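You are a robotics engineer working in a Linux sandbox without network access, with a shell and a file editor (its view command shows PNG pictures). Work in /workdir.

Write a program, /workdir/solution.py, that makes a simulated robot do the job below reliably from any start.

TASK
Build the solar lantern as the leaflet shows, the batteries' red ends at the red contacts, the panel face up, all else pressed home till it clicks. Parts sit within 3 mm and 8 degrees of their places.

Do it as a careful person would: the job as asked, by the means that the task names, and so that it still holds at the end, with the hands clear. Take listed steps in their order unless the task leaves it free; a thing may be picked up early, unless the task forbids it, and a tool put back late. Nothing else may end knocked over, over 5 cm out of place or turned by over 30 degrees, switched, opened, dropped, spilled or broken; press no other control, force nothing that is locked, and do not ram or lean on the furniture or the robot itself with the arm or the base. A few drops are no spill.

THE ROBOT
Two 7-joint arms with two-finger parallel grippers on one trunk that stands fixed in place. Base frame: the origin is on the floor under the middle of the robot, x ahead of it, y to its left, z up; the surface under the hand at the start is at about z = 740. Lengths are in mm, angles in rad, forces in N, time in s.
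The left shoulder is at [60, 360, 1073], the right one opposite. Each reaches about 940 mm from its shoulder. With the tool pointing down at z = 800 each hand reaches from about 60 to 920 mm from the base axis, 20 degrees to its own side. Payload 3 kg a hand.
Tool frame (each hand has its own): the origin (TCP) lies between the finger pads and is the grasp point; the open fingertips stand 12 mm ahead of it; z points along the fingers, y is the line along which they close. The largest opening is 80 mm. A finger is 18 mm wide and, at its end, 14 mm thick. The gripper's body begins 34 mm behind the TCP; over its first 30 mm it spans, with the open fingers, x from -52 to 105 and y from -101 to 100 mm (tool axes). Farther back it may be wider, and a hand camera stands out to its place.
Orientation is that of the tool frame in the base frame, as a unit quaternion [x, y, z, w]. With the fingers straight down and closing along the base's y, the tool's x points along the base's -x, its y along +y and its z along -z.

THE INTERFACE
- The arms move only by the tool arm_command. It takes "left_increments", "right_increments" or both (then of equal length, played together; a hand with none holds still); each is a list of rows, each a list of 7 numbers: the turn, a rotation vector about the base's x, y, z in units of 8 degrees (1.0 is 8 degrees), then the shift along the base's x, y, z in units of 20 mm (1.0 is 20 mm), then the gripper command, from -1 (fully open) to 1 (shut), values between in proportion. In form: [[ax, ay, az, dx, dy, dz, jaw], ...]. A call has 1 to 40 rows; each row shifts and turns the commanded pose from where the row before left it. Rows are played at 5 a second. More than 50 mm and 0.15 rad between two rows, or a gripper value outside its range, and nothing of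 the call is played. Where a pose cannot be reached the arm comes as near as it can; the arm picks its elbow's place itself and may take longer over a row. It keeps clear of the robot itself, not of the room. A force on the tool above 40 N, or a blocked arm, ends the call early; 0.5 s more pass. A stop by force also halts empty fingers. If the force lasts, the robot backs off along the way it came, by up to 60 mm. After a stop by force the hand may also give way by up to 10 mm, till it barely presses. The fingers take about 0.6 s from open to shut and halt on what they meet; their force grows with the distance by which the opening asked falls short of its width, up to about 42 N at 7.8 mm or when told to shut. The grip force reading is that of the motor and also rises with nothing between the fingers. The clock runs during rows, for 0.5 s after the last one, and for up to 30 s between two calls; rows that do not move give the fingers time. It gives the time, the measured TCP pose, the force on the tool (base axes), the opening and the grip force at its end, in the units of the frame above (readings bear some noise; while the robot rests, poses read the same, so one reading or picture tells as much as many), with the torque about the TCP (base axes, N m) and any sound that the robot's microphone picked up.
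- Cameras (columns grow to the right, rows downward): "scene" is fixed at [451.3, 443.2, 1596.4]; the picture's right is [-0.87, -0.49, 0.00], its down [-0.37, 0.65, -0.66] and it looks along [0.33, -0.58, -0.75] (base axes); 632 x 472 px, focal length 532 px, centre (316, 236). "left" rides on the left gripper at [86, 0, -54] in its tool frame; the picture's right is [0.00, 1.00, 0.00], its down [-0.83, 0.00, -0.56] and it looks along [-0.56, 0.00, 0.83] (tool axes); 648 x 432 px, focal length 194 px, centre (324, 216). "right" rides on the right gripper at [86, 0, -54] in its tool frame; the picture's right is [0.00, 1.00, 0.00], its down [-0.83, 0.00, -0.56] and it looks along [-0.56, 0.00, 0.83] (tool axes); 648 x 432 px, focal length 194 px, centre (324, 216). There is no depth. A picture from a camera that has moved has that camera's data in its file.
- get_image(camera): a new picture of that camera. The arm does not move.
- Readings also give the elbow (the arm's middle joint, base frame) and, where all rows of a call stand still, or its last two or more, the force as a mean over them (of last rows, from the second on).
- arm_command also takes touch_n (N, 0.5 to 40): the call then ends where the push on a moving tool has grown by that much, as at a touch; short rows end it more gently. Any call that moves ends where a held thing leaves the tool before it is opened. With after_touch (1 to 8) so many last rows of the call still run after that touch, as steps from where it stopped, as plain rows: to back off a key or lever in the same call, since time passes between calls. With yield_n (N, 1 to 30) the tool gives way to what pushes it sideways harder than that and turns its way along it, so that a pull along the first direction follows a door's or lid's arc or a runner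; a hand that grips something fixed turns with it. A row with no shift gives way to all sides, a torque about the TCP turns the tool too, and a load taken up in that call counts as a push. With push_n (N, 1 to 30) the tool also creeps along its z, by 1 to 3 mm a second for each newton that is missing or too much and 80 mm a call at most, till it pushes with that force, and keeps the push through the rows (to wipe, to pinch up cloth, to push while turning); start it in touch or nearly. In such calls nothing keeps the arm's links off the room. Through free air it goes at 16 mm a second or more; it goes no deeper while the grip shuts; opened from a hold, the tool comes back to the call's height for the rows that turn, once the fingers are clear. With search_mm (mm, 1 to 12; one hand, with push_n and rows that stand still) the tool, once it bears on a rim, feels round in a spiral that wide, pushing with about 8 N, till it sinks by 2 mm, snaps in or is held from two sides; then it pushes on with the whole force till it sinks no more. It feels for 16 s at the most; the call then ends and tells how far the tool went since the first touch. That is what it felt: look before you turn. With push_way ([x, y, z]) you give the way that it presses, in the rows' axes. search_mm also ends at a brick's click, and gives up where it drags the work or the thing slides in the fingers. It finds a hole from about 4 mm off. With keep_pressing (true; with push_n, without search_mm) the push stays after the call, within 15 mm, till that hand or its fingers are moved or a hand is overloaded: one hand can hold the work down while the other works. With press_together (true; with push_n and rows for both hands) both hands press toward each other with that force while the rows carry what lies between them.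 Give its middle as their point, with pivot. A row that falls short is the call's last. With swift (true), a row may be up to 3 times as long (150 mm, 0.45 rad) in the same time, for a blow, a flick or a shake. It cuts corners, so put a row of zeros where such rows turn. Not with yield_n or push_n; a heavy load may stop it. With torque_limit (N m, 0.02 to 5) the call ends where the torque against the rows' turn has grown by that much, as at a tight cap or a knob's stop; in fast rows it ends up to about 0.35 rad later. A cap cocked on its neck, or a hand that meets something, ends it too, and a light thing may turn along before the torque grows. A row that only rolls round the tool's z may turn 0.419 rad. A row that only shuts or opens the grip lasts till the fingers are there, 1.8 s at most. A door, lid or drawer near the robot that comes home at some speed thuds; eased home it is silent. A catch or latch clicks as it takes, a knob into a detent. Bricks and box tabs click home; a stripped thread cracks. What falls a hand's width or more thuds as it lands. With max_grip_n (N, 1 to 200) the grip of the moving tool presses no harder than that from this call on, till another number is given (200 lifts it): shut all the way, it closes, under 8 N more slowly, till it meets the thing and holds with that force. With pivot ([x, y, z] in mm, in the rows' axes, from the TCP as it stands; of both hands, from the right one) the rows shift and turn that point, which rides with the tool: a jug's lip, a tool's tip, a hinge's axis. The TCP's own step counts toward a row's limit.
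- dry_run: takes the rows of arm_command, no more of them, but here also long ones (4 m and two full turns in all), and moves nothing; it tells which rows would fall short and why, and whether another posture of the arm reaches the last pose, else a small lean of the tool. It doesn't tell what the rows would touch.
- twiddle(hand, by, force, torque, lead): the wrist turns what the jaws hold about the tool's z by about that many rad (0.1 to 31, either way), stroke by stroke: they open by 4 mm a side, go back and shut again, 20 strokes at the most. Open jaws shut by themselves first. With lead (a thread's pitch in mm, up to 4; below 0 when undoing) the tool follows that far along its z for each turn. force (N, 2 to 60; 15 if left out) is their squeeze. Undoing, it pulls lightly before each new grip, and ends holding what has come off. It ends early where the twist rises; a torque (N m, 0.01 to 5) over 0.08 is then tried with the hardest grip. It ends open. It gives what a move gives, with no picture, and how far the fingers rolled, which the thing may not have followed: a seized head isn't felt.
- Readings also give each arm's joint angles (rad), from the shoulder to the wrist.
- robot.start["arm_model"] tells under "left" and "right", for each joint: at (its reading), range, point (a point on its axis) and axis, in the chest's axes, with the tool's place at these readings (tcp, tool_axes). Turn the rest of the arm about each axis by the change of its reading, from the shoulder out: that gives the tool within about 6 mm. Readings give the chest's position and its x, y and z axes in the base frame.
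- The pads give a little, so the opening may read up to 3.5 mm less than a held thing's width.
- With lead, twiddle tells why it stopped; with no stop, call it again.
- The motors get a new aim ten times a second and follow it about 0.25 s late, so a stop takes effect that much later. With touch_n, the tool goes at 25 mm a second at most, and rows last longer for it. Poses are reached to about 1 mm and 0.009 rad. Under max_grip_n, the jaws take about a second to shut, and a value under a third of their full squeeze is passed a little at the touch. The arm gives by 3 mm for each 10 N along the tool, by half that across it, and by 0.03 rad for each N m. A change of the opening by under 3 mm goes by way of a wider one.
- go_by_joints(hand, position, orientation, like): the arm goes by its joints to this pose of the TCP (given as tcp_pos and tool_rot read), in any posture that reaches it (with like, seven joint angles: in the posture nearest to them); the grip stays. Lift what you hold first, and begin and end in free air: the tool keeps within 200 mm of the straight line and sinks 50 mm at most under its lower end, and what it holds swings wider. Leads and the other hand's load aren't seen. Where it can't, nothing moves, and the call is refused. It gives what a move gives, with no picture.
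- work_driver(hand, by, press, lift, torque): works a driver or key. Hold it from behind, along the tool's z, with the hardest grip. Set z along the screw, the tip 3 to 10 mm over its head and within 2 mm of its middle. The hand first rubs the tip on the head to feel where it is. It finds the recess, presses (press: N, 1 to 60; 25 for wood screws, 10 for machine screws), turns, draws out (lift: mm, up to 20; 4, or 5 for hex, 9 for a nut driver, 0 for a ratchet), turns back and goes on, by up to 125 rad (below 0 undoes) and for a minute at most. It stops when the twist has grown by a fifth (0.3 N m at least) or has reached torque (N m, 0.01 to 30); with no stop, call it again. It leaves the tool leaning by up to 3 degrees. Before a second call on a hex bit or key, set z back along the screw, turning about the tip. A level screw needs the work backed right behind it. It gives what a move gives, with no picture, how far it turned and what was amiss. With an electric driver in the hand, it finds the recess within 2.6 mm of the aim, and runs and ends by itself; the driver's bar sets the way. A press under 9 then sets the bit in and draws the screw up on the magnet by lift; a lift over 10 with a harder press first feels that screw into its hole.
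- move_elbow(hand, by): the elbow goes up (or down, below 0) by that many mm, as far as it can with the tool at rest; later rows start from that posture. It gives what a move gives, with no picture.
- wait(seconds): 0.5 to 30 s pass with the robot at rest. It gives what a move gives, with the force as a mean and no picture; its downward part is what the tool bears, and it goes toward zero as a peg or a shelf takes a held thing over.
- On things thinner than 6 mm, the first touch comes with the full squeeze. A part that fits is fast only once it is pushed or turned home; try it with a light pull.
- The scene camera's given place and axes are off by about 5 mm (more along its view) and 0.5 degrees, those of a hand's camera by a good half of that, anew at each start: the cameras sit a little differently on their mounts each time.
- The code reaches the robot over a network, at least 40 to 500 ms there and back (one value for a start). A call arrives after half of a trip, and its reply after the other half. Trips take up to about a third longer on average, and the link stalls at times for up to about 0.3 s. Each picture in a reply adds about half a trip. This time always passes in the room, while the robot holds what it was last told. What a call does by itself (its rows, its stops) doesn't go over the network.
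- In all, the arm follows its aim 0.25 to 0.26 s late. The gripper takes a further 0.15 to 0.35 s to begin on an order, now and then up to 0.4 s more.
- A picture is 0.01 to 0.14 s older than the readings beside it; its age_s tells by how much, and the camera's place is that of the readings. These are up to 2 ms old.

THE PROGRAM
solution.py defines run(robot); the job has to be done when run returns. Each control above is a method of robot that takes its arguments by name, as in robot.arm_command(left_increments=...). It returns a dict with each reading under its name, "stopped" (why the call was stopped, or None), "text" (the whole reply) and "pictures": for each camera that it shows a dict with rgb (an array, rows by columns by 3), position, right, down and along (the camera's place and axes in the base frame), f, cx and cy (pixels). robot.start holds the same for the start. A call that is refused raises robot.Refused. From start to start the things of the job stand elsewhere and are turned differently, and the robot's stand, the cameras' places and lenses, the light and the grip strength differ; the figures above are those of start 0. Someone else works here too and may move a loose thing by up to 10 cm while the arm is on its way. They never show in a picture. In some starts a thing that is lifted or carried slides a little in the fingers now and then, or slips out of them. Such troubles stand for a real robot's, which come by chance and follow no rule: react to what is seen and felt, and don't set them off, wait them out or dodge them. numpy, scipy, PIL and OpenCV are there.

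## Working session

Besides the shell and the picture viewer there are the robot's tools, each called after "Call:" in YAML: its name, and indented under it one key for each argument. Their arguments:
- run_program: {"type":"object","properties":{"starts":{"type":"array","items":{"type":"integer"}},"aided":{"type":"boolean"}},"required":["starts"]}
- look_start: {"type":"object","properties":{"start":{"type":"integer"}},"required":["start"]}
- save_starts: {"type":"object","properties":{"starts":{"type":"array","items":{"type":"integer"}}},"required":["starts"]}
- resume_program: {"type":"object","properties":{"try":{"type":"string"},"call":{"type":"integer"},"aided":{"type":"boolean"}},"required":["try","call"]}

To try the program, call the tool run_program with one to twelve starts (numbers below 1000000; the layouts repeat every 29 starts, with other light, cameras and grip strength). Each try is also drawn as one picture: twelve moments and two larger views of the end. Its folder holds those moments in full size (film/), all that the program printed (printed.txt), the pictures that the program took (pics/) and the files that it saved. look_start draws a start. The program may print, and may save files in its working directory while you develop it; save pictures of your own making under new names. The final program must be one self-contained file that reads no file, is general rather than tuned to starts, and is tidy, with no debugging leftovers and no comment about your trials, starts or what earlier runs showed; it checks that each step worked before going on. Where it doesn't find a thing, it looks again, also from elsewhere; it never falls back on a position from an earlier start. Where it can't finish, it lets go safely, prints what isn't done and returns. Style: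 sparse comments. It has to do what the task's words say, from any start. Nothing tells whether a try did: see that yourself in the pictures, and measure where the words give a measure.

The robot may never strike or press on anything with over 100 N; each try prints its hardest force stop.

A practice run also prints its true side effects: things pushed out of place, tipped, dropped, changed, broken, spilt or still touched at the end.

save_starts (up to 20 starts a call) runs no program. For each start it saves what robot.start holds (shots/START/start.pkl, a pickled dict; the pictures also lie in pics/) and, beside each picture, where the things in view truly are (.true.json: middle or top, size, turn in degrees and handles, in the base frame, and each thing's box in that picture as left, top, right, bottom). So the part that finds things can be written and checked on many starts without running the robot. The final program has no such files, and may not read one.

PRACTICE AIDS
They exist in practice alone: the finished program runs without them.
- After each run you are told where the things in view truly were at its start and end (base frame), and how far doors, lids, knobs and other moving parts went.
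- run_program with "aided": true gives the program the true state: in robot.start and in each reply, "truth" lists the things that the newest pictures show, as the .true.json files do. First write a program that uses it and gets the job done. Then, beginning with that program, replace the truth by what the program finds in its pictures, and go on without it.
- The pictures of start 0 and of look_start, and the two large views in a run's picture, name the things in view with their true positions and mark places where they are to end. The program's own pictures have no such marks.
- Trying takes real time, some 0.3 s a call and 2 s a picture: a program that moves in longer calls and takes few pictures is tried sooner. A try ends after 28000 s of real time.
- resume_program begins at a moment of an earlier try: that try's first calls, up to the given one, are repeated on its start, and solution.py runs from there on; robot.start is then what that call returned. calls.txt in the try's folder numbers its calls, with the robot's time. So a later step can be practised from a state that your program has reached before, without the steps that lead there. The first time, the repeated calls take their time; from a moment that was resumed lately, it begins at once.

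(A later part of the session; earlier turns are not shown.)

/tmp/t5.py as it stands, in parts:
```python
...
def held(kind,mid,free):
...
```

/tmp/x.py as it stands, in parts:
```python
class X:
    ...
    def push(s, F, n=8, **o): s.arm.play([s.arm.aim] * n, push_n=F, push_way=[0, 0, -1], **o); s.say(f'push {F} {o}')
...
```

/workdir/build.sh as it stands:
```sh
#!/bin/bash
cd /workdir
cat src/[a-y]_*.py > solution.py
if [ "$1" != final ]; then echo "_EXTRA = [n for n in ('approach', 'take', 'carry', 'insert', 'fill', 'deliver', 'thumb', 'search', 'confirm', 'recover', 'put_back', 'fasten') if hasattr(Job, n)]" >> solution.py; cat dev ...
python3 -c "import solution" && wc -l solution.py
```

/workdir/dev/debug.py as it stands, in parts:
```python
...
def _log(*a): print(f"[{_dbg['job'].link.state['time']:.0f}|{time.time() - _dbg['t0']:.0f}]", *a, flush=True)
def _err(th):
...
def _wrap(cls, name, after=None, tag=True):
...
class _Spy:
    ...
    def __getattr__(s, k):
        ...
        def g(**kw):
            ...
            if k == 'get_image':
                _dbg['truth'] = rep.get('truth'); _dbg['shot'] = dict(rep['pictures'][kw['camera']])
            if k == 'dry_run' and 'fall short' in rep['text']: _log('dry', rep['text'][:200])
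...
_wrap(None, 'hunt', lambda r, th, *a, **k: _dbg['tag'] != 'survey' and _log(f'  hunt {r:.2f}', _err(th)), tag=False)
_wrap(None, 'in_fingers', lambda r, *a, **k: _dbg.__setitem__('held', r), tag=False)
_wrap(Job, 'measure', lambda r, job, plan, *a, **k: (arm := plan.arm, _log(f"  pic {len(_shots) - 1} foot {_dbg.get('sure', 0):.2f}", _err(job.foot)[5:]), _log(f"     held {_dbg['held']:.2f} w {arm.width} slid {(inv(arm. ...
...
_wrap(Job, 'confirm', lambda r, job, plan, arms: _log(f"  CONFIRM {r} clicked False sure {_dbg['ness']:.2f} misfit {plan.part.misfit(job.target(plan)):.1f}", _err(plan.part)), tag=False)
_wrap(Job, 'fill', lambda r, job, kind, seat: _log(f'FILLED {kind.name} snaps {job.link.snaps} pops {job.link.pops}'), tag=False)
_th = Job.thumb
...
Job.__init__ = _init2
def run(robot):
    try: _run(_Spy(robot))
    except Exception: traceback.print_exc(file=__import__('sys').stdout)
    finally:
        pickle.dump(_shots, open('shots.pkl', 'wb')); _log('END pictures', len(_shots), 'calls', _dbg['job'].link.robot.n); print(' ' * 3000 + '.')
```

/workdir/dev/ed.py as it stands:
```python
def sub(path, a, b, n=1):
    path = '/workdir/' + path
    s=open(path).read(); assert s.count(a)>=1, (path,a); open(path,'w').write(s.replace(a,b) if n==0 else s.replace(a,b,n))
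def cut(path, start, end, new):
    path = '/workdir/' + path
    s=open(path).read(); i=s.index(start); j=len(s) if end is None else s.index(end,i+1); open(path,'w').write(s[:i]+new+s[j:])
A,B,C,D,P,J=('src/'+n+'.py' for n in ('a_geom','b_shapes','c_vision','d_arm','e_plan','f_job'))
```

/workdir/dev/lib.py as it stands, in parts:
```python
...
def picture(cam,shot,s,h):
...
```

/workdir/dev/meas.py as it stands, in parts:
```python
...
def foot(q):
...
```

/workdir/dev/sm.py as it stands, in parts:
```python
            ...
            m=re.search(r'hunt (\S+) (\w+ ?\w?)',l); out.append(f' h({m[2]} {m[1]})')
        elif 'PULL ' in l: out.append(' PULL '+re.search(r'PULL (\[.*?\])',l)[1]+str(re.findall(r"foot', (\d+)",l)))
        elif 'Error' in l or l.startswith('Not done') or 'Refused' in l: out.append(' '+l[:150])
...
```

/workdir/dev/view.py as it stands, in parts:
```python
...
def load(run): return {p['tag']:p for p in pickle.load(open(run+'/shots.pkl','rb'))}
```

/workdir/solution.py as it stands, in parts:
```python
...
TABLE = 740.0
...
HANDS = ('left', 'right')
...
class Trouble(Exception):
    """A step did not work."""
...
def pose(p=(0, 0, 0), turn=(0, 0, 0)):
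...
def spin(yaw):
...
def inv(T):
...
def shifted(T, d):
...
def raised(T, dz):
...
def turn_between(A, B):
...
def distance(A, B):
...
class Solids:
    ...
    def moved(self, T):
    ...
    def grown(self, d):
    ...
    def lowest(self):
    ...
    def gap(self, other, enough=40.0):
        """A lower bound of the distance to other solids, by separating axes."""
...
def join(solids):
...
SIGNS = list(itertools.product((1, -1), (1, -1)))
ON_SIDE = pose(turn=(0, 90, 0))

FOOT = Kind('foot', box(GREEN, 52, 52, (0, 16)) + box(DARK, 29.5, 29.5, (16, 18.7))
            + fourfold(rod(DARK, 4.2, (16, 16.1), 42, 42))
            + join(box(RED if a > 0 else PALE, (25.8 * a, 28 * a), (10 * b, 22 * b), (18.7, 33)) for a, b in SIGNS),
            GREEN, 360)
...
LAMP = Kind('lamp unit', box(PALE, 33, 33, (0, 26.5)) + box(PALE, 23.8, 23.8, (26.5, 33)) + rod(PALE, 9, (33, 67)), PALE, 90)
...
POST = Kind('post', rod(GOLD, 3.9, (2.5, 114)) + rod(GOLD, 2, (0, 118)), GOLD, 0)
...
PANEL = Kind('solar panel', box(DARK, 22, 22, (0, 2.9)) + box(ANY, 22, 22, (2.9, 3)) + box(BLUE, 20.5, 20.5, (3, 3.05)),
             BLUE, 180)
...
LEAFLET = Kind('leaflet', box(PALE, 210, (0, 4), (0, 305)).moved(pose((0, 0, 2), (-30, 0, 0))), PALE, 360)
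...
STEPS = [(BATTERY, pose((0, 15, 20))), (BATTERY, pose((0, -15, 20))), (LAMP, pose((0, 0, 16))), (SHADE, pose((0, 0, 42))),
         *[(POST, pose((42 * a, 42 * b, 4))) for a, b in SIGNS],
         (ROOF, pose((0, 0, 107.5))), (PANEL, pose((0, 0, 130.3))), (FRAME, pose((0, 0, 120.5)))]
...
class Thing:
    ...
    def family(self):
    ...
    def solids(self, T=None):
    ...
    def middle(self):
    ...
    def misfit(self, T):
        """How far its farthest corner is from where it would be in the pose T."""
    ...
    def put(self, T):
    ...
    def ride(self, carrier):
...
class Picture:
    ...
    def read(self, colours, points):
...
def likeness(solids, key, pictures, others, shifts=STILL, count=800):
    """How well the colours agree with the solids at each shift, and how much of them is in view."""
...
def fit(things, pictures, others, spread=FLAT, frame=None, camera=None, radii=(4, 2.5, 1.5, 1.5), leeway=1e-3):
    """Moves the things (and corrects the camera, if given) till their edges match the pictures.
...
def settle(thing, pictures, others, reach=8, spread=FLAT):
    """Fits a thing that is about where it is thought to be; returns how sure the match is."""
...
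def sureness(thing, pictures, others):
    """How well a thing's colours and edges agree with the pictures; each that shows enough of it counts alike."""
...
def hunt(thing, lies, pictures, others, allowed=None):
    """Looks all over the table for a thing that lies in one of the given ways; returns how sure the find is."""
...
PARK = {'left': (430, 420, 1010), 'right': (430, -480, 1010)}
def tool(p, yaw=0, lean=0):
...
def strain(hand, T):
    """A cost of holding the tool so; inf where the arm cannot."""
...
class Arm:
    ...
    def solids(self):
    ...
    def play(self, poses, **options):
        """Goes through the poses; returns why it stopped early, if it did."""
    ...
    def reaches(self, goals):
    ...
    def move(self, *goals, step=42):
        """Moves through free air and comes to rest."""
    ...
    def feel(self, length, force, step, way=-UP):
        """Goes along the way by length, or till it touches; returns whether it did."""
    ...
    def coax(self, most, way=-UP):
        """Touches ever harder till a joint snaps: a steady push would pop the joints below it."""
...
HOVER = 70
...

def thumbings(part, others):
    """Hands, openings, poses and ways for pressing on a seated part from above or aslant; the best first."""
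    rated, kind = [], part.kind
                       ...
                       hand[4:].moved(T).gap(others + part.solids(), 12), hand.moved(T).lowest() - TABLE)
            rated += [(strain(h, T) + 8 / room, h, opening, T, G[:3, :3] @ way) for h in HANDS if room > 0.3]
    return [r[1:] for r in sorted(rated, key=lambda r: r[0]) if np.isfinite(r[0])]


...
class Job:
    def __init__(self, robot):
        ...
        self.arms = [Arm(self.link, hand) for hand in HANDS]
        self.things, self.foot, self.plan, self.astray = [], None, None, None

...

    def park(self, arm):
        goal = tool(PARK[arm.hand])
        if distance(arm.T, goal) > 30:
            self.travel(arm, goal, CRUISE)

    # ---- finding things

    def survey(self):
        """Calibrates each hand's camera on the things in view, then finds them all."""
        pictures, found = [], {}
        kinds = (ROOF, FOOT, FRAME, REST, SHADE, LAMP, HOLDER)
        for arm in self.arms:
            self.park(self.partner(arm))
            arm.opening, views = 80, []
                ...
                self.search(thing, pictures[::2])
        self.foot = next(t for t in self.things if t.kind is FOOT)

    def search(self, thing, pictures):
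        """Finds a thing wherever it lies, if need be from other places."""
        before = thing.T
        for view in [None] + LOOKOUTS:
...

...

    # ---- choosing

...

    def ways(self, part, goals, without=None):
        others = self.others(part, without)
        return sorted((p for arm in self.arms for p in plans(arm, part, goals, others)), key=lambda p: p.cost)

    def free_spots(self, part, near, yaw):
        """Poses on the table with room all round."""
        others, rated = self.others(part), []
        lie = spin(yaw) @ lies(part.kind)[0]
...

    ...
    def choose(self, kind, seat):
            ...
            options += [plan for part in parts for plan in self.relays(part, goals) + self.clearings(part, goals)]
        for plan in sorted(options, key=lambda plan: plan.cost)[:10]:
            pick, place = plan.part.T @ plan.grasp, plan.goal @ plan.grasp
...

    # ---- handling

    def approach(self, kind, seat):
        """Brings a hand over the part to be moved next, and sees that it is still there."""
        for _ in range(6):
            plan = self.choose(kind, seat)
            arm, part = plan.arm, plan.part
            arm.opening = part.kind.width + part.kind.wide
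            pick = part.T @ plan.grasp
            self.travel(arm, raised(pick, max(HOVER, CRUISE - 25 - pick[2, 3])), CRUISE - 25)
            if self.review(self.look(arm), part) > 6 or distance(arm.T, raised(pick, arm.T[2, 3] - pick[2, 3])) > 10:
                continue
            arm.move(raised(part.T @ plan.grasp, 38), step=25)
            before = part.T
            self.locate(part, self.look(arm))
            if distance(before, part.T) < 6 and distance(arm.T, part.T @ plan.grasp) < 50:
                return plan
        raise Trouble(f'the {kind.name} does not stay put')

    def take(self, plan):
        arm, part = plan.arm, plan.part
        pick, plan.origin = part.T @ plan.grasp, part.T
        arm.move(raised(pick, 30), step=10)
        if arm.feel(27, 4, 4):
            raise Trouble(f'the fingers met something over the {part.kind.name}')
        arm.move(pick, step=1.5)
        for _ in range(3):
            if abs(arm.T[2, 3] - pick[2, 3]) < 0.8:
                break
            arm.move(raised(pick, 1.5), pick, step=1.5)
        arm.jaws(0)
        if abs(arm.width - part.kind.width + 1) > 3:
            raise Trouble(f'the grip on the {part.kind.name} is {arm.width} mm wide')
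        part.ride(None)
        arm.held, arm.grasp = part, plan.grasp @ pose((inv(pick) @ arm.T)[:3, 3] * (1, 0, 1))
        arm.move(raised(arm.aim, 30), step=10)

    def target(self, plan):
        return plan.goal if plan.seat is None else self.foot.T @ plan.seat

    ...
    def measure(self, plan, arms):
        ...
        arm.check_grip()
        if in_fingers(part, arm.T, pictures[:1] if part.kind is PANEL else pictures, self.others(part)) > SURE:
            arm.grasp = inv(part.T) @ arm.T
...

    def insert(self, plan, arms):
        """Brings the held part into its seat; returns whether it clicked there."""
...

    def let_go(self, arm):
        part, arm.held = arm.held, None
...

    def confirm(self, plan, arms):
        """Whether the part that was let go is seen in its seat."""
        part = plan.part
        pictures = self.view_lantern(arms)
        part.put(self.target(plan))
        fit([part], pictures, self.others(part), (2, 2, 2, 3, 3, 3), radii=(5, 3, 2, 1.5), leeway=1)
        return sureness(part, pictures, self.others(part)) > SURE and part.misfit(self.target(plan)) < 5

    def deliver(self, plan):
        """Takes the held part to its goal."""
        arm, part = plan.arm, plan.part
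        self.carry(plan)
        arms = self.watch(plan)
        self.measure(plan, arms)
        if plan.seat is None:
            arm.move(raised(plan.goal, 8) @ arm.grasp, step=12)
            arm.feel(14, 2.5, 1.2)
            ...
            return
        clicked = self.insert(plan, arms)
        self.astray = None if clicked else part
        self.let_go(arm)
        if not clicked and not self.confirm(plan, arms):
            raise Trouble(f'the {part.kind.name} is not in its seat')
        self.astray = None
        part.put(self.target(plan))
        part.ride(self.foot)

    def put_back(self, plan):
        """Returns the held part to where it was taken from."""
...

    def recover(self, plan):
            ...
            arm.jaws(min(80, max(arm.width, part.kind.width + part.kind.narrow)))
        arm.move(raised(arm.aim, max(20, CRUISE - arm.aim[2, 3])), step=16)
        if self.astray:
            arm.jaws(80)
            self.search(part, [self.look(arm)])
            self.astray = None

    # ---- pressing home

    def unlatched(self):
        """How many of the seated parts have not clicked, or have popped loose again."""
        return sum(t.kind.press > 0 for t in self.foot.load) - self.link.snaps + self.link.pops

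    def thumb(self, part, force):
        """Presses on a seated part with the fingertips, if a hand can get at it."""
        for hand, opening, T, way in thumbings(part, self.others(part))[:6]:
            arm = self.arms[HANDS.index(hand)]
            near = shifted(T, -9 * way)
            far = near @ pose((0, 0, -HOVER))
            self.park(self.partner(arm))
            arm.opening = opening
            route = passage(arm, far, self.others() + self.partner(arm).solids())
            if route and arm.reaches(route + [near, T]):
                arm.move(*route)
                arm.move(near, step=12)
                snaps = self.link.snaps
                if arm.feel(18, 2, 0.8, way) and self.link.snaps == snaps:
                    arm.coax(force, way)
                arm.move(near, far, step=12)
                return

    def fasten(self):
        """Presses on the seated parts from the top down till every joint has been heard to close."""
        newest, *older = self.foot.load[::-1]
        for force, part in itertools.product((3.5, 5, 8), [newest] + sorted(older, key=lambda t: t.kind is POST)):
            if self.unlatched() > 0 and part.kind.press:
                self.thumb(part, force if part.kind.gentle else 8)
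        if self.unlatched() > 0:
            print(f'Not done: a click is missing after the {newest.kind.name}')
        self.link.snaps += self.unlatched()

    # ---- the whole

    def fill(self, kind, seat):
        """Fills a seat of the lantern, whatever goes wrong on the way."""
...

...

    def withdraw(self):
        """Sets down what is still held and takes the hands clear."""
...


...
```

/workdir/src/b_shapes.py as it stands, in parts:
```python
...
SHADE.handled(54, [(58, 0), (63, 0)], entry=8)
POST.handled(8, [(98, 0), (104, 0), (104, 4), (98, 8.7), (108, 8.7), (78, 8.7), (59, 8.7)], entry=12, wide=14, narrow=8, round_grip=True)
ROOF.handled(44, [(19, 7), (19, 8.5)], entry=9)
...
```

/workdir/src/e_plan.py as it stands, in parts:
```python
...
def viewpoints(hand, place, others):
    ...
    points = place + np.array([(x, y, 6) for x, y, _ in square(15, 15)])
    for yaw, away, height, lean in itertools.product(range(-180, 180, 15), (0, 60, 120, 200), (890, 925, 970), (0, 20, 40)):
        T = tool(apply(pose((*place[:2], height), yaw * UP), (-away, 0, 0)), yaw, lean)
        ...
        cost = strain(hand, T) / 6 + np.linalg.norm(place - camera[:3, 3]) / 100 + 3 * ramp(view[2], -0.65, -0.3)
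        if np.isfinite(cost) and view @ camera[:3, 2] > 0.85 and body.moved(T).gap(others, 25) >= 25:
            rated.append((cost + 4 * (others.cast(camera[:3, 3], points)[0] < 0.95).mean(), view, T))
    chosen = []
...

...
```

```bash
cd /workdir; python3 - <<'E'
exec(open('/workdir/dev/ed.py').read())
sub(B,"(98, 8.7), (108, 8.7), (78, 8.7), (59, 8.7)]","(98, 8.9), (108, 8.9), (78, 8.9), (98, 10), (59, 8.9)]")
sub(B,"ON_SIDE = pose(turn=(0, 90, 0))\n","ON_SIDE = pose(turn=(0, 90, 0))\nOTHER_END = pose((0, 0, 118), (180, 0, 0))\n")
sub(P,"(890, 925, 970), (0, 20, 40)):","(890, 925, 970), (0, 20, 40)):")
sub(P,"body.moved(T).gap(others, 25) >= 25:\n            rated.append((cost + 4","body.moved(T).gap(others, 45) >= 45:\n            rated.append((cost + 4")
sub(P,"def thumbings(part, others):","def thumbings(arms, part, others):")
sub(P,"Hands, openings, poses and ways","Arms, openings, poses and ways")
sub(P,"rated += [(strain(h, T) + 8 / room, h, opening, T, G[:3, :3] @ way) for h in HANDS if room > 0.3]",
"""rated += [(strain(arm.hand, T) + 8 / room + distance(arm.T, T) / 100 + np.linalg.norm(turn_between(arm.T, T)) / 200,
                       arm, opening, T, G[:3, :3] @ way) for arm in arms if room > 0.3]""")

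sub(J,"self.things, self.foot, self.plan, self.astray = [], None, None, None","self.things, self.steps = [], list(STEPS)\n        self.foot = self.plan = self.astray = None")
cut(J,'    def park(','    # ---- finding','''    def park(self, arm):
        goal = tool(PARK[arm.hand])
        if distance(arm.T, goal) > 30:
            way = passage(arm, goal, self.others() + self.partner(arm).solids().grown(10), CRUISE)
            if way and (not arm.folded() or arm.reaches(way)):
                arm.move(*way)
            else:
                arm.play(arm.route([raised(arm.aim, max(0, 1030 - arm.aim[2, 3]))], 30))
                arm.unfold(goal)
        if arm.folded():
            arm.unfold(goal)

''')
sub(J,'''        self.foot = next(t for t in self.things if t.kind is FOOT)
''','''        self.foot = next(t for t in self.things if t.kind is FOOT)
        # The nearest post comes last: its seat is the easiest to fill with a post that has fallen.
        posts = sorted((step for step in STEPS if step[0] is POST), key=lambda step: -(self.foot.T @ step[1])[0, 3])
        self.steps = [posts.pop(0) if step[0] is POST else step for step in STEPS]
''')
cut(J,'    def search(','    # ---- choosing','''    def look_round(self):
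        """Yields pictures of the table from many places."""
        for hand, place, yaw in LOOKOUTS:
            arm = self.arms[HANDS.index(hand)]
            if not self.partner(arm).held:
                self.park(self.partner(arm))
                self.travel(arm, tool(place, yaw), CRUISE)
                yield self.look(arm)

    def look_at(self, place):
        """Pictures of a place from several sides."""
        arm, pictures = self.arms[int(place[1] < -50)], []
        self.park(self.partner(arm))
        if arm.folded():
            self.park(arm)
        arm.opening = 80
        for T in viewpoints(arm.hand, place, self.others()):
            way = passage(arm, T, self.others().grown(15))
            if way and arm.reaches(way):
                arm.move(*way)
                pictures.append(self.look(arm))
        return pictures

    def search(self, thing, pictures):
        """Finds a thing that stands on the table, if need be from other places."""
        before, lie = thing.T, lies(thing.kind)[:1]
        for pic in itertools.chain(pictures[-1:], self.look_round()):
            pictures = [other for other in pictures[-5:] if other is not pic] + [pic]
            if hunt(thing, lie, pictures, self.others(thing)) > SURE:
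                return
            thing.put(before)
        raise Trouble(f'cannot find the {thing.kind.name}')

    def retrieve(self, part, guesses):
        """Finds a part that has gone astray, however it lies."""
        part.ride(None)
        others, centre, best = self.others(part), np.r_[part.middle()[:2], TABLE + 20], (SURE, None, None)
        part.put(shifted(part.T, centre - part.middle()))
        for wide in (False, True):
            pictures = list(self.look_round()) if wide else self.look_at(centre)
            for place in strays(part.kind, pictures, others) if pictures else []:
                close = pictures if not wide and np.linalg.norm(place - centre) < 45 else self.look_at(place)
                if len(close) < 2:
                    continue
                place = min(strays(part.kind, close, others) or [place], key=lambda p: np.linalg.norm(p - place))
                found = [(tumbled(part, place, guesses, close, others), part.T, close)]
                if hunt(part, lies(part.kind), close, others, reach=40):
                    found.append((sureness(part, close, others) + 0.06, part.T, close))
                best = max([best] + found, key=lambda f: f[0])
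                if best[0] > 0.65:
                    break
            if best[0] > 0.65 - 0.15 * wide and best[2]:
                part.put(best[1])
                if part.kind is PANEL:
                    read_lines(part, best[2])
                return
        raise Trouble(f'cannot find the {part.kind.name}')

    def follow(self, thing, pic, least):
        """Looks for a thing that has been moved a little way; returns whether it was found."""
        before = thing.T
        found = hunt(thing, [before], [pic], self.others(thing), reach=140) > least
        if found and thing.kind.period % 360 or found and any(t.kind is LAMP for t in thing.load):
            turns = [thing.T @ spin(yaw) for yaw in range(0, 360, thing.kind.period % 360 or 90)]
            thing.put(min(turns, key=lambda T: np.linalg.norm(turn_between(T, before))))
        if not found:
            thing.put(before)
        return found

    def locate(self, thing, pic):
        """Measures a thing that should be in the picture."""
        before = thing.T
        if thing.carrier:
            self.locate(thing.carrier, pic)
            score, share = likeness(thing.solids(), thing.kind.key, [pic], self.others(thing))
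            if score[0] > SURE or share < 0.2:
                return
        elif settle(thing, [pic], self.others(thing)) > SURE:
            return
        else:
            thing.put(before)
            if self.follow(thing, pic, SURE):
                return
        if thing.kind.bites:
            self.retrieve(thing, [before])
        else:
            self.search(thing, [pic])

    def review(self, pic, wanted=None):
        """Checks that things are still where they were; returns how far the most moved one went."""
        before = [t.T for t in self.things]
        for thing in self.things:
            if thing.carrier or thing.kind is LEAFLET or wanted in thing.family() or any(thing is a.held for a in self.arms):
                continue
            score, share = likeness(thing.solids(), thing.kind.key, [pic], self.others(thing))
            if share > 0.6 and score[0] < 0.5 and np.linalg.norm(thing.T[:3, 3] - pic.eye) < 450:
                self.follow(thing, pic, max(SURE, score[0] + 0.2))
        if wanted:
            self.locate(wanted, pic)
        return max(distance(t.T, T) for t, T in zip(self.things, before))

''')
cut(J,'    def ways(','    def free_spots(','''    def ways(self, part, goals, without=None):
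        others, T, found = self.others(part, without), part.T, []
        for part.T in [T @ OTHER_END, T] if part.kind is POST and not part.carrier else [T]:
            found += [plan for arm in self.arms for plan in plans(arm, part, goals, others)]
        return sorted(found, key=lambda plan: plan.cost)

''')
cut(J,'''        for plan in sorted(options, key=lambda plan: plan.cost)[:10]:''','    # ---- handling','''        for plan in sorted(options, key=lambda plan: plan.cost)[:12]:
            arm, pick, place = plan.arm, plan.origin @ plan.grasp, plan.goal @ plan.grasp
            way = [backed(pick, HOVER), pick, raised(place, HOVER), place]
            self.park(self.partner(arm))
            if arm.folded() or not arm.reaches(way):
                self.park(arm)
                if not arm.reaches(way):
                    continue
            plan.part.T = plan.origin
            return plan
        raise Trouble(f'no way to bring the {kind.name} to its place')

''')
cut(J,'    def approach(','    def target(','''    def approach(self, kind, seat):
        """Brings a hand over the part to be moved next, and sees that it is still there."""
        for _ in range(6):
            plan = self.choose(kind, seat)
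            arm, part = plan.arm, plan.part
            arm.opening = plan.opening
            pick = part.T @ plan.grasp
            over = backed(pick, max(HOVER, CRUISE - 25 - pick[2, 3]))
            self.travel(arm, over, CRUISE - 25)
            if self.review(self.look(arm), part) > 6 or distance(arm.T, over) > 10 or not self.still_due(part):
                continue
            arm.move(backed(part.T @ plan.grasp, 38), step=25)
            before = part.T
            self.locate(part, self.look(arm))
            if distance(before, part.T) < 6 and distance(arm.T, part.T @ plan.grasp) < 50:
                return plan
        raise Trouble(f'the {kind.name} does not stay put')

    def take(self, plan):
        arm, part = plan.arm, plan.part
        pick, plan.origin, self.astray = part.T @ plan.grasp, part.T, part
        arm.move(backed(pick, 30), step=10)
        if arm.feel(27, 4, 4, (pick - backed(pick, 1))[:3, 3]):
            raise Trouble(f'the fingers met something over the {part.kind.name}')
        arm.move(pick, step=1.5)
        for _ in range(3):
            if abs(arm.T[2, 3] - pick[2, 3]) < 0.7:
                break
            arm.move(backed(pick, 1.5), pick, step=1.5)
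        arm.jaws(0)
        if abs(arm.width - part.kind.width + 1) > 3:
            raise Trouble(f'the grip on the {part.kind.name} is {arm.width} mm wide')
        part.ride(None)
        arm.held, arm.grasp, self.astray = part, plan.grasp @ pose((inv(pick) @ arm.T)[:3, 3] * (1, 0, 1)), None
        arm.move(raised(arm.aim, 30), step=10)

''')
sub(J," or not self.still_due(part):",":")
sub(J,"pictures[:1] if part.kind is PANEL else pictures","pictures")
cut(J,'    def insert(','    def let_go(','''    def lower(self, arm, seat):
        """Lowers the held part to just short of home; returns whether it got there freely.

        Clicked home in the grip, it would wrench the joints below it.
        """
        for force in (2, 2, 2.5, 2.5, 0):
            if arm.held.kind is PANEL:
                left = arm.solids().lowest() - seat[2, 3] - 0.6
            else:
                left = arm.held.T[2, 3] - seat[2, 3] - 2.6
            if left < 0.8 or force and not arm.feel(left, force, 0.7):
                return True
        return False

    def press(self, arm, seat):
        """Presses the held part home; returns whether it went in."""
        part, kind, snaps = arm.held, arm.held.kind, self.link.snaps
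        arm.feel(kind.entry + 10, 3, 1.4)
        arm.push(kind.press, 8)
        if self.link.snaps == snaps and part.T[2, 3] - seat[2, 3] < kind.entry - 3:
            arm.push(kind.press + 8, 10)
        arm.push(1, 7)
        return self.link.snaps > snaps or part.T[2, 3] - seat[2, 3] < kind.entry / 2

    def insert(self, plan, arms):
        """Brings the held part into its seat."""
        arm, part, kind = plan.arm, plan.part, plan.part.kind
        for nudge in ((0, 0), (0, 0), (1.2, 0), (-1.2, 0), (0, 1.2), (0, -1.2)):
            arm.move(raised(self.target(plan), kind.entry + 9) @ arm.grasp, step=18)
            self.measure(plan, arms)
            seat, snaps = self.target(plan), self.link.snaps
            arm.move(seat @ pose((*nudge, kind.entry + 4)) @ arm.grasp, step=3)
            entered = self.lower(arm, seat) if kind.gentle or kind is PANEL else self.press(arm, seat)
            part.clicked = self.link.snaps > snaps
            if part.clicked:
                return
            arm.check_grip()
            if entered:
                return
            arm.move(raised(arm.aim, 10), step=5)
        raise Trouble(f'the {kind.name} does not go in')

''')
cut(J,'    def confirm(','    def deliver(','''    def confirm(self, plan, arms):
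        """Whether the part that was let go is seen in its seat."""
        part = plan.part
        pictures = self.view_lantern(arms)
        part.put(self.target(plan))
        fit([part], pictures, self.others(part), (2, 2, 2, 3, 3, 3), radii=(5, 3, 2, 1.5), leeway=1)
        sure = max(sureness(part, [pic], self.others(part)) for pic in pictures)
        return sure > SURE and part.misfit(self.target(plan)) < 5

    def book(self, part, step, T):
        """Counts a part as in its seat."""
        self.steps, self.astray = [other for other in self.steps if other is not step], None
        part.put(T)
        part.ride(self.foot)

''')
cut(J,'        clicked = self.insert(','    def put_back(','''        self.insert(plan, arms)
        self.astray = part
        self.let_go(arm)
        if not part.clicked and not self.confirm(plan, arms):
            raise Trouble(f'the {part.kind.name} is not seen in its seat')
        self.book(part, self.steps[0], self.target(plan))

''')
cut(J,'''        arm.move(raised(arm.aim, max(20, CRUISE''','    # ---- the whole','''        arm.move(raised(arm.aim, max(20, CRUISE - arm.aim[2, 3])), step=16)
        if not self.astray:
            return
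        steps = list(itertools.takewhile(lambda step: step[0] is part.kind, self.steps))
        self.retrieve(part, [plan.origin] + [self.foot.T @ seat for _, seat in steps])
        self.astray = None
        for step, yaw in itertools.product(steps, (0, 90) if part.kind is PANEL else (0,)):
            for T in alike(part.kind, self.foot.T @ step[1] @ spin(yaw)):
                if part.misfit(raised(T, np.clip(part.T[2, 3] - T[2, 3], 0, part.kind.entry - 4))) < 3.5:
                    return self.book(part, step, T)

    # ---- pressing home

    def unlatched(self):
        """How many of the seated parts have not clicked, or have popped loose again."""
        return sum(t.kind.press > 0 for t in self.foot.load) - self.link.snaps + self.link.pops

    def thumb(self, part, force):
        """Presses on a seated part with the fingertips, if a hand can get at it."""
        for arm, opening, T, way in thumbings(self.arms, part, self.others(part))[:6]:
            near = shifted(T, -8 * way)
            far = near @ pose((0, 0, -45))
            self.park(self.partner(arm))
            arm.opening = opening
            route = passage(arm, far, self.others() + self.partner(arm).solids())
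            if route and arm.reaches(route + [near, T]):
                arm.move(*route)
                arm.move(near, step=12)
                snaps = self.link.snaps
                if arm.feel(16, 2, 0.6, way) and self.link.snaps == snaps:
                    arm.coax(force, way)
                if not part.clicked and self.link.snaps == snaps:
                    arm.push(part.kind.press + 8, 10)
                    arm.push(1, 7)
                part.clicked |= self.link.snaps > snaps
                arm.move(shifted(arm.aim, -8 * way), far, step=8)
                return

    def fasten(self):
        """Presses on the seated parts till every joint has been heard to close; the lamp's pops most readily."""
        parts = [t for t in self.foot.load[::-1] if t.kind.press]
        lamp = [t for t in parts if t.kind is LAMP]
        order = ([t for t in parts if not t.clicked] + lamp + [t for t in parts if t.kind.gentle] + lamp
                 + [t for t in parts if t.kind is POST])
        for force, part in itertools.product((3.5, 5, 7), order):
            if self.unlatched() > 0:
                self.thumb(part, force if part.clicked else 8)
        if self.unlatched() > 0:
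            print(f'Not done: a click is missing after the {self.foot.load[-1].kind.name}')
        self.link.snaps += self.unlatched()

''')
cut(J,'    def fill(','    def withdraw(','''    def fill(self):
        """Fills the next seat of the lantern, whatever goes wrong on the way."""
        count, trouble, failures = len(self.steps), None, 0
        for _ in range(12):
            try:
                if trouble and self.plan:
                    self.recover(self.plan)
                trouble = None
                if len(self.steps) < count:
                    return self.fasten()
                if self.plan and self.plan.arm.held and failures >= 2:
                    self.put_back(self.plan)
                    self.recover(self.plan)
                if not (self.plan and self.plan.arm.held):
                    self.plan, failures = self.approach(*self.steps[0]), 0
                    self.take(self.plan)
                self.deliver(self.plan)
            except Trouble as mishap:
                print(f'{mishap}; trying again')
                trouble, failures = mishap, failures + 1
                if failures > 4:
                    break
        raise Trouble(trouble or 'too many tries')

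''')
cut(J,'def run(robot)',None,'''def run(robot):
    job = Job(robot)
    try:
        job.survey()
        while job.steps:
            job.fill()
    except Trouble as trouble:
        print(f'Not done: {", ".join(kind.name for kind, _ in job.steps) or "pressing home"} ({trouble})')
    job.withdraw()
''')
G='dev/debug.py'
sub(G,"lambda r, job, kind, seat: _log(f'FILLED {kind.name}","lambda r, job: _log(f'FILLED {job.foot.load[-1].kind.name}")
sub(G,"_wrap(None, 'in_fingers'","_wrap(None, 'tumbled', lambda r, th, place, *a, **k: _log(f'  tumbled {r:.2f} pic {len(_shots) - 1} from {place}', _err(th)), tag=False)\n_wrap(Job, 'retrieve', lambda r, job, th, *a: _log('  RETRIEVED', _err(th)))\n_wrap(Arm, 'unfold', lambda r, arm, T: _log('  UNFOLD', arm.hand, arm.state[arm.hand + '_joint angles']), tag=False)\n_wrap(None, 'in_fingers'")
sub('dev/sm.py',"        elif 'PULL ' in l","        elif 'tumbled' in l: out.append(' tu'+re.search(r'tumbled (\\S+)',l)[1])\n        elif 'RETRIEVED' in l: out.append(' FOUND('+re.sub(r'.*? tilt (\\S+)(?: ERR)?',r'\\1',l)[:50]+')')\n        elif 'UNFOLD' in l: out.append(' U')\n        elif 'PULL ' in l")
E
cat > dev/x_drop.py <<'E'


import random as _rnd
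_drop = {'left': None, 'rng': None}
_tk = Job.take
def _tk2(job, plan):
    _tk(job, plan)
    if _drop['left'] is None:
        _drop['rng'] = g = _rnd.Random(int(job.foot.T[0, 3]) // 4 + _SEED); _drop['left'] = list(_WHAT)
    if plan.seat is not None and plan.part.kind in _drop['left']:
        _drop['left'].remove(plan.part.kind); arm = plan.arm; goal = job.target(plan)
        way = passage(arm, raised(goal, hover(goal, job.others(plan.part))) @ arm.grasp, job.others(plan.part) + job.partner(arm).solids().grown(10))
        poses = arm.route(way, 42); k = _drop['rng'].randint(len(poses) // 4, len(poses) - 1)
        if k > 2: arm.play(poses[:k - 2])
        arm.opening = plan.part.kind.width + 10
        arm.play(poses[max(k - 2, 0):k + 3]); _log('DEVDROP', plan.part.kind.name, k, len(poses), arm.T[:3, 3]); arm.jaws(0)
        arm.check_grip()
Job.take = _tk2
E
(cat dev/x_drop.py; echo "_SEED, _WHAT = 1, [BATTERY, LAMP, SHADE, POST, ROOF, PANEL, FRAME]") > /tmp/x.py; ./build.sh /tmp/x.py; python3 -m pyflakes solution.py 2>&1 | head
```

```text
1707 solution.py
python3.13: No module named pyflakes
```

```bash
cd /workdir && wc -l src/* && cat build.sh && cat src/a_geom.py src/b_shapes.py
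```

```text
  182 src/a_geom.py
  106 src/b_shapes.py
  418 src/c_vision.py
  182 src/d_arm.py
  156 src/e_plan.py
  560 src/f_job.py
 1604 total
#!/bin/bash
cd /workdir
cat src/[a-y]_*.py > solution.py
if [ "$1" != final ]; then echo "_EXTRA = [n for n in ('approach', 'take', 'carry', 'insert', 'fill', 'deliver', 'thumb', 'search', 'confirm', 'recover', 'put_back', 'fasten') if hasattr(Job, n)]" >> solution.py; cat dev/debug.py >> solution.py; [ -n "$1" ] && cat "$1" >> solution.py; fi
python3 -c "import solution" && wc -l solution.py
"""Builds the solar lantern: batteries, lamp, shade, posts, roof, panel, frame.

Parts are found by fitting box-and-rod models to the hand cameras' pictures.
Lengths are in mm, angles in degrees, poses are 4 x 4 matrices in the base frame.
"""
import itertools

import cv2
import numpy as np
from scipy.spatial.transform import Rotation

TABLE = 740.0
UP = np.array([0.0, 0.0, 1.0])
HANDS = ('left', 'right')
WOOD, GREEN, GOLD, RED, BLUE, PALE, DARK, ANY = range(8)


class Trouble(Exception):
    """A step did not work."""


# ---------------------------------------------------------------- geometry

def pose(p=(0, 0, 0), turn=(0, 0, 0)):
    T = np.eye(4)
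    T[:3, :3] = Rotation.from_rotvec(np.radians(turn)).as_matrix()
    T[:3, 3] = p
    return T


def spin(yaw):
    return pose(turn=(0, 0, yaw))


def inv(T):
    return np.linalg.inv(T)


def apply(T, points):
    return np.asarray(points, float) @ T[:3, :3].T + T[:3, 3]


def shifted(T, d):
    return pose(d) @ T


def raised(T, dz):
    return shifted(T, dz * UP)


def turned(T, turn, about):
    return pose(about, turn) @ pose(-np.asarray(about)) @ T


def unit(v):
    return v / np.maximum(np.sqrt((v * v).sum(-1, keepdims=True)), 1e-9)


def turn_between(A, B):
    return np.degrees(Rotation.from_matrix(B[:3, :3] @ A[:3, :3].T).as_rotvec())


def distance(A, B):
    return np.linalg.norm(A[:3, 3] - B[:3, 3])


def wrap(angle):
    return (angle + 180) % 360 - 180


DOWN = pose(turn=(0, 180, 0))


class Solids:
    """Boxes and rods (round about their own z), each with a pose, half sizes and a colour."""

    def __init__(self, T, half, rod, colour):
        self.T, self.half, self.rod, self.colour = T, half, rod, colour

    def __add__(self, other):
        return Solids(*(np.concatenate(pair) for pair in zip(vars(self).values(), vars(other).values())))

    def __getitem__(self, keep):
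        return Solids(*(a[keep] for a in vars(self).values()))

    def moved(self, T):
        return Solids(T @ self.T, self.half, self.rod, self.colour)

    def grown(self, d):
        return Solids(self.T, self.half + d, self.rod, self.colour)

    def lowest(self):
        upright = np.abs(self.T[:, 2, :3]) * self.half
        across = np.where(self.rod, np.hypot(upright[:, 0], upright[:, 1]), upright[:, 0] + upright[:, 1])
        return (self.T[:, 2, 3] - across - upright[:, 2]).min()

    def highest(self):
        return -self.moved(DOWN).lowest()

    def corners(self):
        signs = np.array(list(itertools.product((1, -1), repeat=3)))
        return (self.T[:, None, :3, 3] + (signs * self.half[:, None]) @ self.T[:, :3, :3].transpose(0, 2, 1)).reshape(-1, 3)

    def cast(self, eye, points):
        """First hit of each ray (1 is at its point, inf is none) and the colour there."""
        rays, to = points - eye, self.T[:, :3, 3] - eye
        ways = unit(rays)
        middle = unit(ways.sum(0))
        cone = np.arccos(np.clip((ways @ middle).min(initial=1), -1, 1))
        size = np.linalg.norm(self.half, axis=1) / np.linalg.norm(to, axis=1)
        s = self[(size >= 1) | (np.arccos(np.clip(unit(to) @ middle, -1, 1)) < cone + np.arcsin(np.minimum(size, 1)))]
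        if not len(s.T) or not len(points):
            return np.full(len(points), np.inf), np.full(len(points), WOOD)
        axes = s.T[:, :3, :3].transpose(2, 0, 1)
        o = (axes * (eye - s.T[:, :3, 3])).sum(2)[..., None]
        d = (axes.reshape(-1, 3) @ rays.T).reshape(3, len(s.T), -1) + 1e-12
        centre, spread = -o / d, s.half.T[..., None] / np.abs(d)
        near, far = (centre - spread).max(0), (centre + spread).min(0)
        r = s.rod
        if r.any():
            o, d = o[:2, r], d[:2, r]
            A, B = (d * d).sum(0), (o * d).sum(0)
            square = B * B - A * ((o * o).sum(0) - s.half[r, :1] ** 2)
            root = np.sqrt(np.maximum(square, 0))
            near[r] = np.maximum(near[r], (-B - root) / A)
            far[r] = np.where(square > 0, np.minimum(far[r], (-B + root) / A), -1)
        t = np.where((near < far) & (near > 0), near, np.inf)
        first = t.min(0)
        return first, np.where(np.isfinite(first), s.colour[t.argmin(0)], WOOD)

    def gap(self, other, enough=40.0):
        """A lower bound of the distance to other solids, by separating axes."""
        d = other.T[None, :, :3, 3] - self.T[:, None, :3, 3]
        spans = [np.einsum('mij,mj->mi', np.abs(s.T[:, :3, :3]), s.half) for s in (self, other)]
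        i, j = np.nonzero((np.abs(d) - spans[0][:, None] - spans[1][None]).max(2) < enough)
        if not len(i):
            return enough
        A, B = self.T[i, :3, :3], other.T[j, :3, :3]
        a, b = A.transpose(0, 2, 1), B.transpose(0, 2, 1)
        crossed = np.cross(a[:, :, None], b[:, None]).reshape(-1, 9, 3)
        axes = unit(np.concatenate([a, b, crossed, d[i, j, None]], 1))
        apart = np.abs(axes @ d[i, j, :, None])[..., 0]
        for solids, k, R in ((self, i, A), (other, j, B)):
            e = np.abs(axes @ R) * solids.half[k, None]
            apart -= e[..., 2] + np.where(solids.rod[k, None], np.hypot(e[..., 0], e[..., 1]), e[..., 0] + e[..., 1])
        apart[np.linalg.norm(axes, axis=2) < 0.5] = -np.inf
        return min(enough, apart.max(1).min())


NOTHING = Solids(np.zeros((0, 4, 4)), np.zeros((0, 3)), np.zeros(0, bool), np.zeros(0, int))


def box(colour, x, y, z, rod=False):
    """A solid between limits; a single number stands for plus and minus that much."""
    lo, hi = np.array([sorted(v) if np.ndim(v) else (-v, v) for v in (x, y, z)], float).T
    return Solids(pose((lo + hi) / 2)[None], ((hi - lo) / 2)[None], np.array([rod]), np.array([colour]))


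def rod(colour, radius, z, x=0, y=0):
    return box(colour, (x - radius, x + radius), (y - radius, y + radius), z, rod=True)


def join(solids):
    return sum(solids, NOTHING)


def fourfold(solids):
    return join(solids.moved(spin(a)) for a in (0, 90, 180, 270))


def walls(colour, inner, outer, z):
    return fourfold(box(colour, (inner, outer), outer, z))


def gripper(width):
    fingers = join(box(DARK, 9, (s * width / 2, s * (width / 2 + 14)), (-6, 12))
                   + box(PALE, 10.5, (s * width / 2, s * (width / 2 + 27)), (-34, -6)) for s in (1, -1))
    return fingers + PALM


PALM = (box(PALE, 24, 102, (-50, -34)) + box(PALE, 33, 103, (-104, -50)) + box(DARK, (-52, -29), 35, (-82, -45))
        + box(DARK, (30, 106), 16, (-82, -46)) + rod(PALE, 58, (-270, -104)))


# ---------------------------------------------------------------- the parts

class Kind:
    """A sort of thing, with z up and 0 at its underside.

    key is its main colour and hint the colour it is searched by; it looks the same after a turn by period.
    """

    def __init__(self, name, solids, key, period, hint=None):
        self.name, self.solids, self.key, self.period, self.hint = name, solids, key, period, hint or key
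        self.bites, self.press, self.gentle = [], 0, False

    def handled(self, width, bites, entry, wide=16, narrow=10, round_grip=False):
        """bites are heights on the part and depths in the pads. entry is its way from first touch to home.

        The jaws are wider than it by wide to take it, and by narrow to let go.
        """
        self.width, self.bites, self.entry = width, bites, entry
        self.wide, self.narrow, self.round_grip = wide, narrow, round_grip

    def latched(self, press, top, flank=None, gentle=False):
        """It clicks home under press at most; a gentle part clicks onto another part, not onto the foot.

        top and flank give the opening, x and z for pressing on it with the fingertips.
        """
        self.press, self.top, self.flank, self.gentle = press, top, flank, gentle


SIGNS = list(itertools.product((1, -1), (1, -1)))
ON_SIDE = pose(turn=(0, 90, 0))
OTHER_END = pose((0, 0, 118), (180, 0, 0))

FOOT = Kind('foot', box(GREEN, 52, 52, (0, 16)) + box(DARK, 29.5, 29.5, (16, 18.7))
            + fourfold(rod(DARK, 4.2, (16, 16.1), 42, 42))
            + join(box(RED if a > 0 else PALE, (25.8 * a, 28 * a), (10 * b, 22 * b), (18.7, 33)) for a, b in SIGNS),
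            GREEN, 360)
BATTERY = Kind('battery', (rod(DARK, 7, (-24.4, 9.6)) + rod(RED, 7, (9.6, 22.8))).moved(raised(ON_SIDE, 7)), RED, 360)
LAMP = Kind('lamp unit', box(PALE, 33, 33, (0, 26.5)) + box(PALE, 23.8, 23.8, (26.5, 33)) + rod(PALE, 9, (33, 67)), PALE, 90)
SHADE = Kind('shade', walls(PALE, 24.6, 27, (0, 66)) + walls(GREEN, 24.6, 27, (66, 72)), PALE, 90, GREEN)
POST = Kind('post', rod(GOLD, 3.9, (3.5, 114.5)) + rod(GOLD, 2, (0, 118)), GOLD, 0)
ROOF = Kind('roof', box(GREEN, 52, 52, (7.5, 13)) + box(GREEN, 22.2, 22.2, (0.5, 22.5)) + fourfold(
    rod(ANY, 5, (13, 13.1), 42, 42) + box(GREEN, (14.8, 24.8), (22.8, 24.8), (13, 27))
    + box(GREEN, (22.8, 24.8), (14.8, 24.8), (13, 27))), GREEN, 90)
PANEL = Kind('solar panel', box(DARK, 22, 22, (0, 2.9)) + box(ANY, 22, 22, (2.9, 3)) + box(BLUE, 20.5, 20.5, (3, 3.05)),
             BLUE, 180)
FRAME = Kind('panel frame', walls(GOLD, 26, 29, (0, 14.5)) + walls(GOLD, 19.5, 29, (14.5, 17)), GOLD, 90)
REST = Kind('parts rest', box(PALE, 85, 40, (0, 6)), PALE, 360, BLUE)
HOLDER = Kind('post holder', box(PALE, 85, 25, (0, 25)), PALE, 180, GOLD)
LEAFLET = Kind('leaflet', box(ANY, 210, (0, 4), (0, 305)).moved(pose((0, 0, 2), (-30, 0, 0))), PALE, 360)

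BATTERY.handled(14, [(7, 7), (7, 8.5), (7, 9.7)], entry=14, narrow=4)
LAMP.handled(18, [(56, 0), (60, 0)], entry=18, wide=20, round_grip=True)
SHADE.handled(54, [(58, 0), (63, 0)], entry=8)
POST.handled(8, [(98, 0), (104, 0), (104, 4), (98, 8.9), (108, 8.9), (78, 8.9), (98, 10), (59, 8.9)], entry=12, wide=14, narrow=8, round_grip=True)
ROOF.handled(44, [(19, 7), (19, 8.5)], entry=9)
PANEL.handled(44, [(1.5, 9.8), (1.5, 11.3)], entry=5, narrow=8)
FRAME.handled(58, [(11, 5), (11, 8)], entry=15, wide=14)

BATTERY.latched(12, top=(0, -7, 14))
LAMP.latched(15, top=(0, 0, 67), flank=(0, 30, 29))
SHADE.latched(12, top=(40, 0, 72), flank=(0, 27, 28), gentle=True)
POST.latched(10, top=(0, 0, 118))
ROOF.latched(12, top=(68, 0, 13), gentle=True)
FRAME.latched(12, top=(38, 0, 17), gentle=True)

STEPS = [(BATTERY, pose((0, 15, 20))), (BATTERY, pose((0, -15, 20))), (LAMP, pose((0, 0, 16))), (SHADE, pose((0, 0, 42))),
         *[(POST, pose((42 * a, 42 * b, 4))) for a, b in SIGNS],
         (ROOF, pose((0, 0, 107.5))), (PANEL, pose((0, 0, 130.3))), (FRAME, pose((0, 0, 120.5)))]
LOADS = {REST: [(BATTERY, pose((x, 0, 6), (0, 0, 90))) for x in (-15, -60)] + [(PANEL, pose((45, 0, 15)))],
         HOLDER: [(POST, pose((x, 0, 5))) for x in (-60, -20, 20, 60)]}


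class Thing:
    """A thing in the room. What it carries moves with it."""

    def __init__(self, kind, T):
        self.kind, self.T, self.load, self.carrier, self.clicked = kind, T, [], None, False

    def family(self):
        return [self] + self.load

    def solids(self, T=None):
        own = join(t.kind.solids.moved(t.T) for t in self.family())
        return own if T is None else own.moved(T @ inv(self.T))

    def middle(self):
        return self.kind.solids.moved(self.T).T[:, :3, 3].mean(0)

    def misfit(self, T):
        """How far its farthest corner is from where it would be in the pose T."""
        corners = self.kind.solids.corners()
        return np.linalg.norm(apply(self.T, corners) - apply(T, corners), axis=1).max()

    def put(self, T):
        change = T @ inv(self.T)
        for t in self.family():
            t.T = change @ t.T

    def ride(self, carrier):
        if self.carrier:
            self.carrier.load.remove(self)
        self.carrier = carrier
        if carrier:
            carrier.load.append(self)
```

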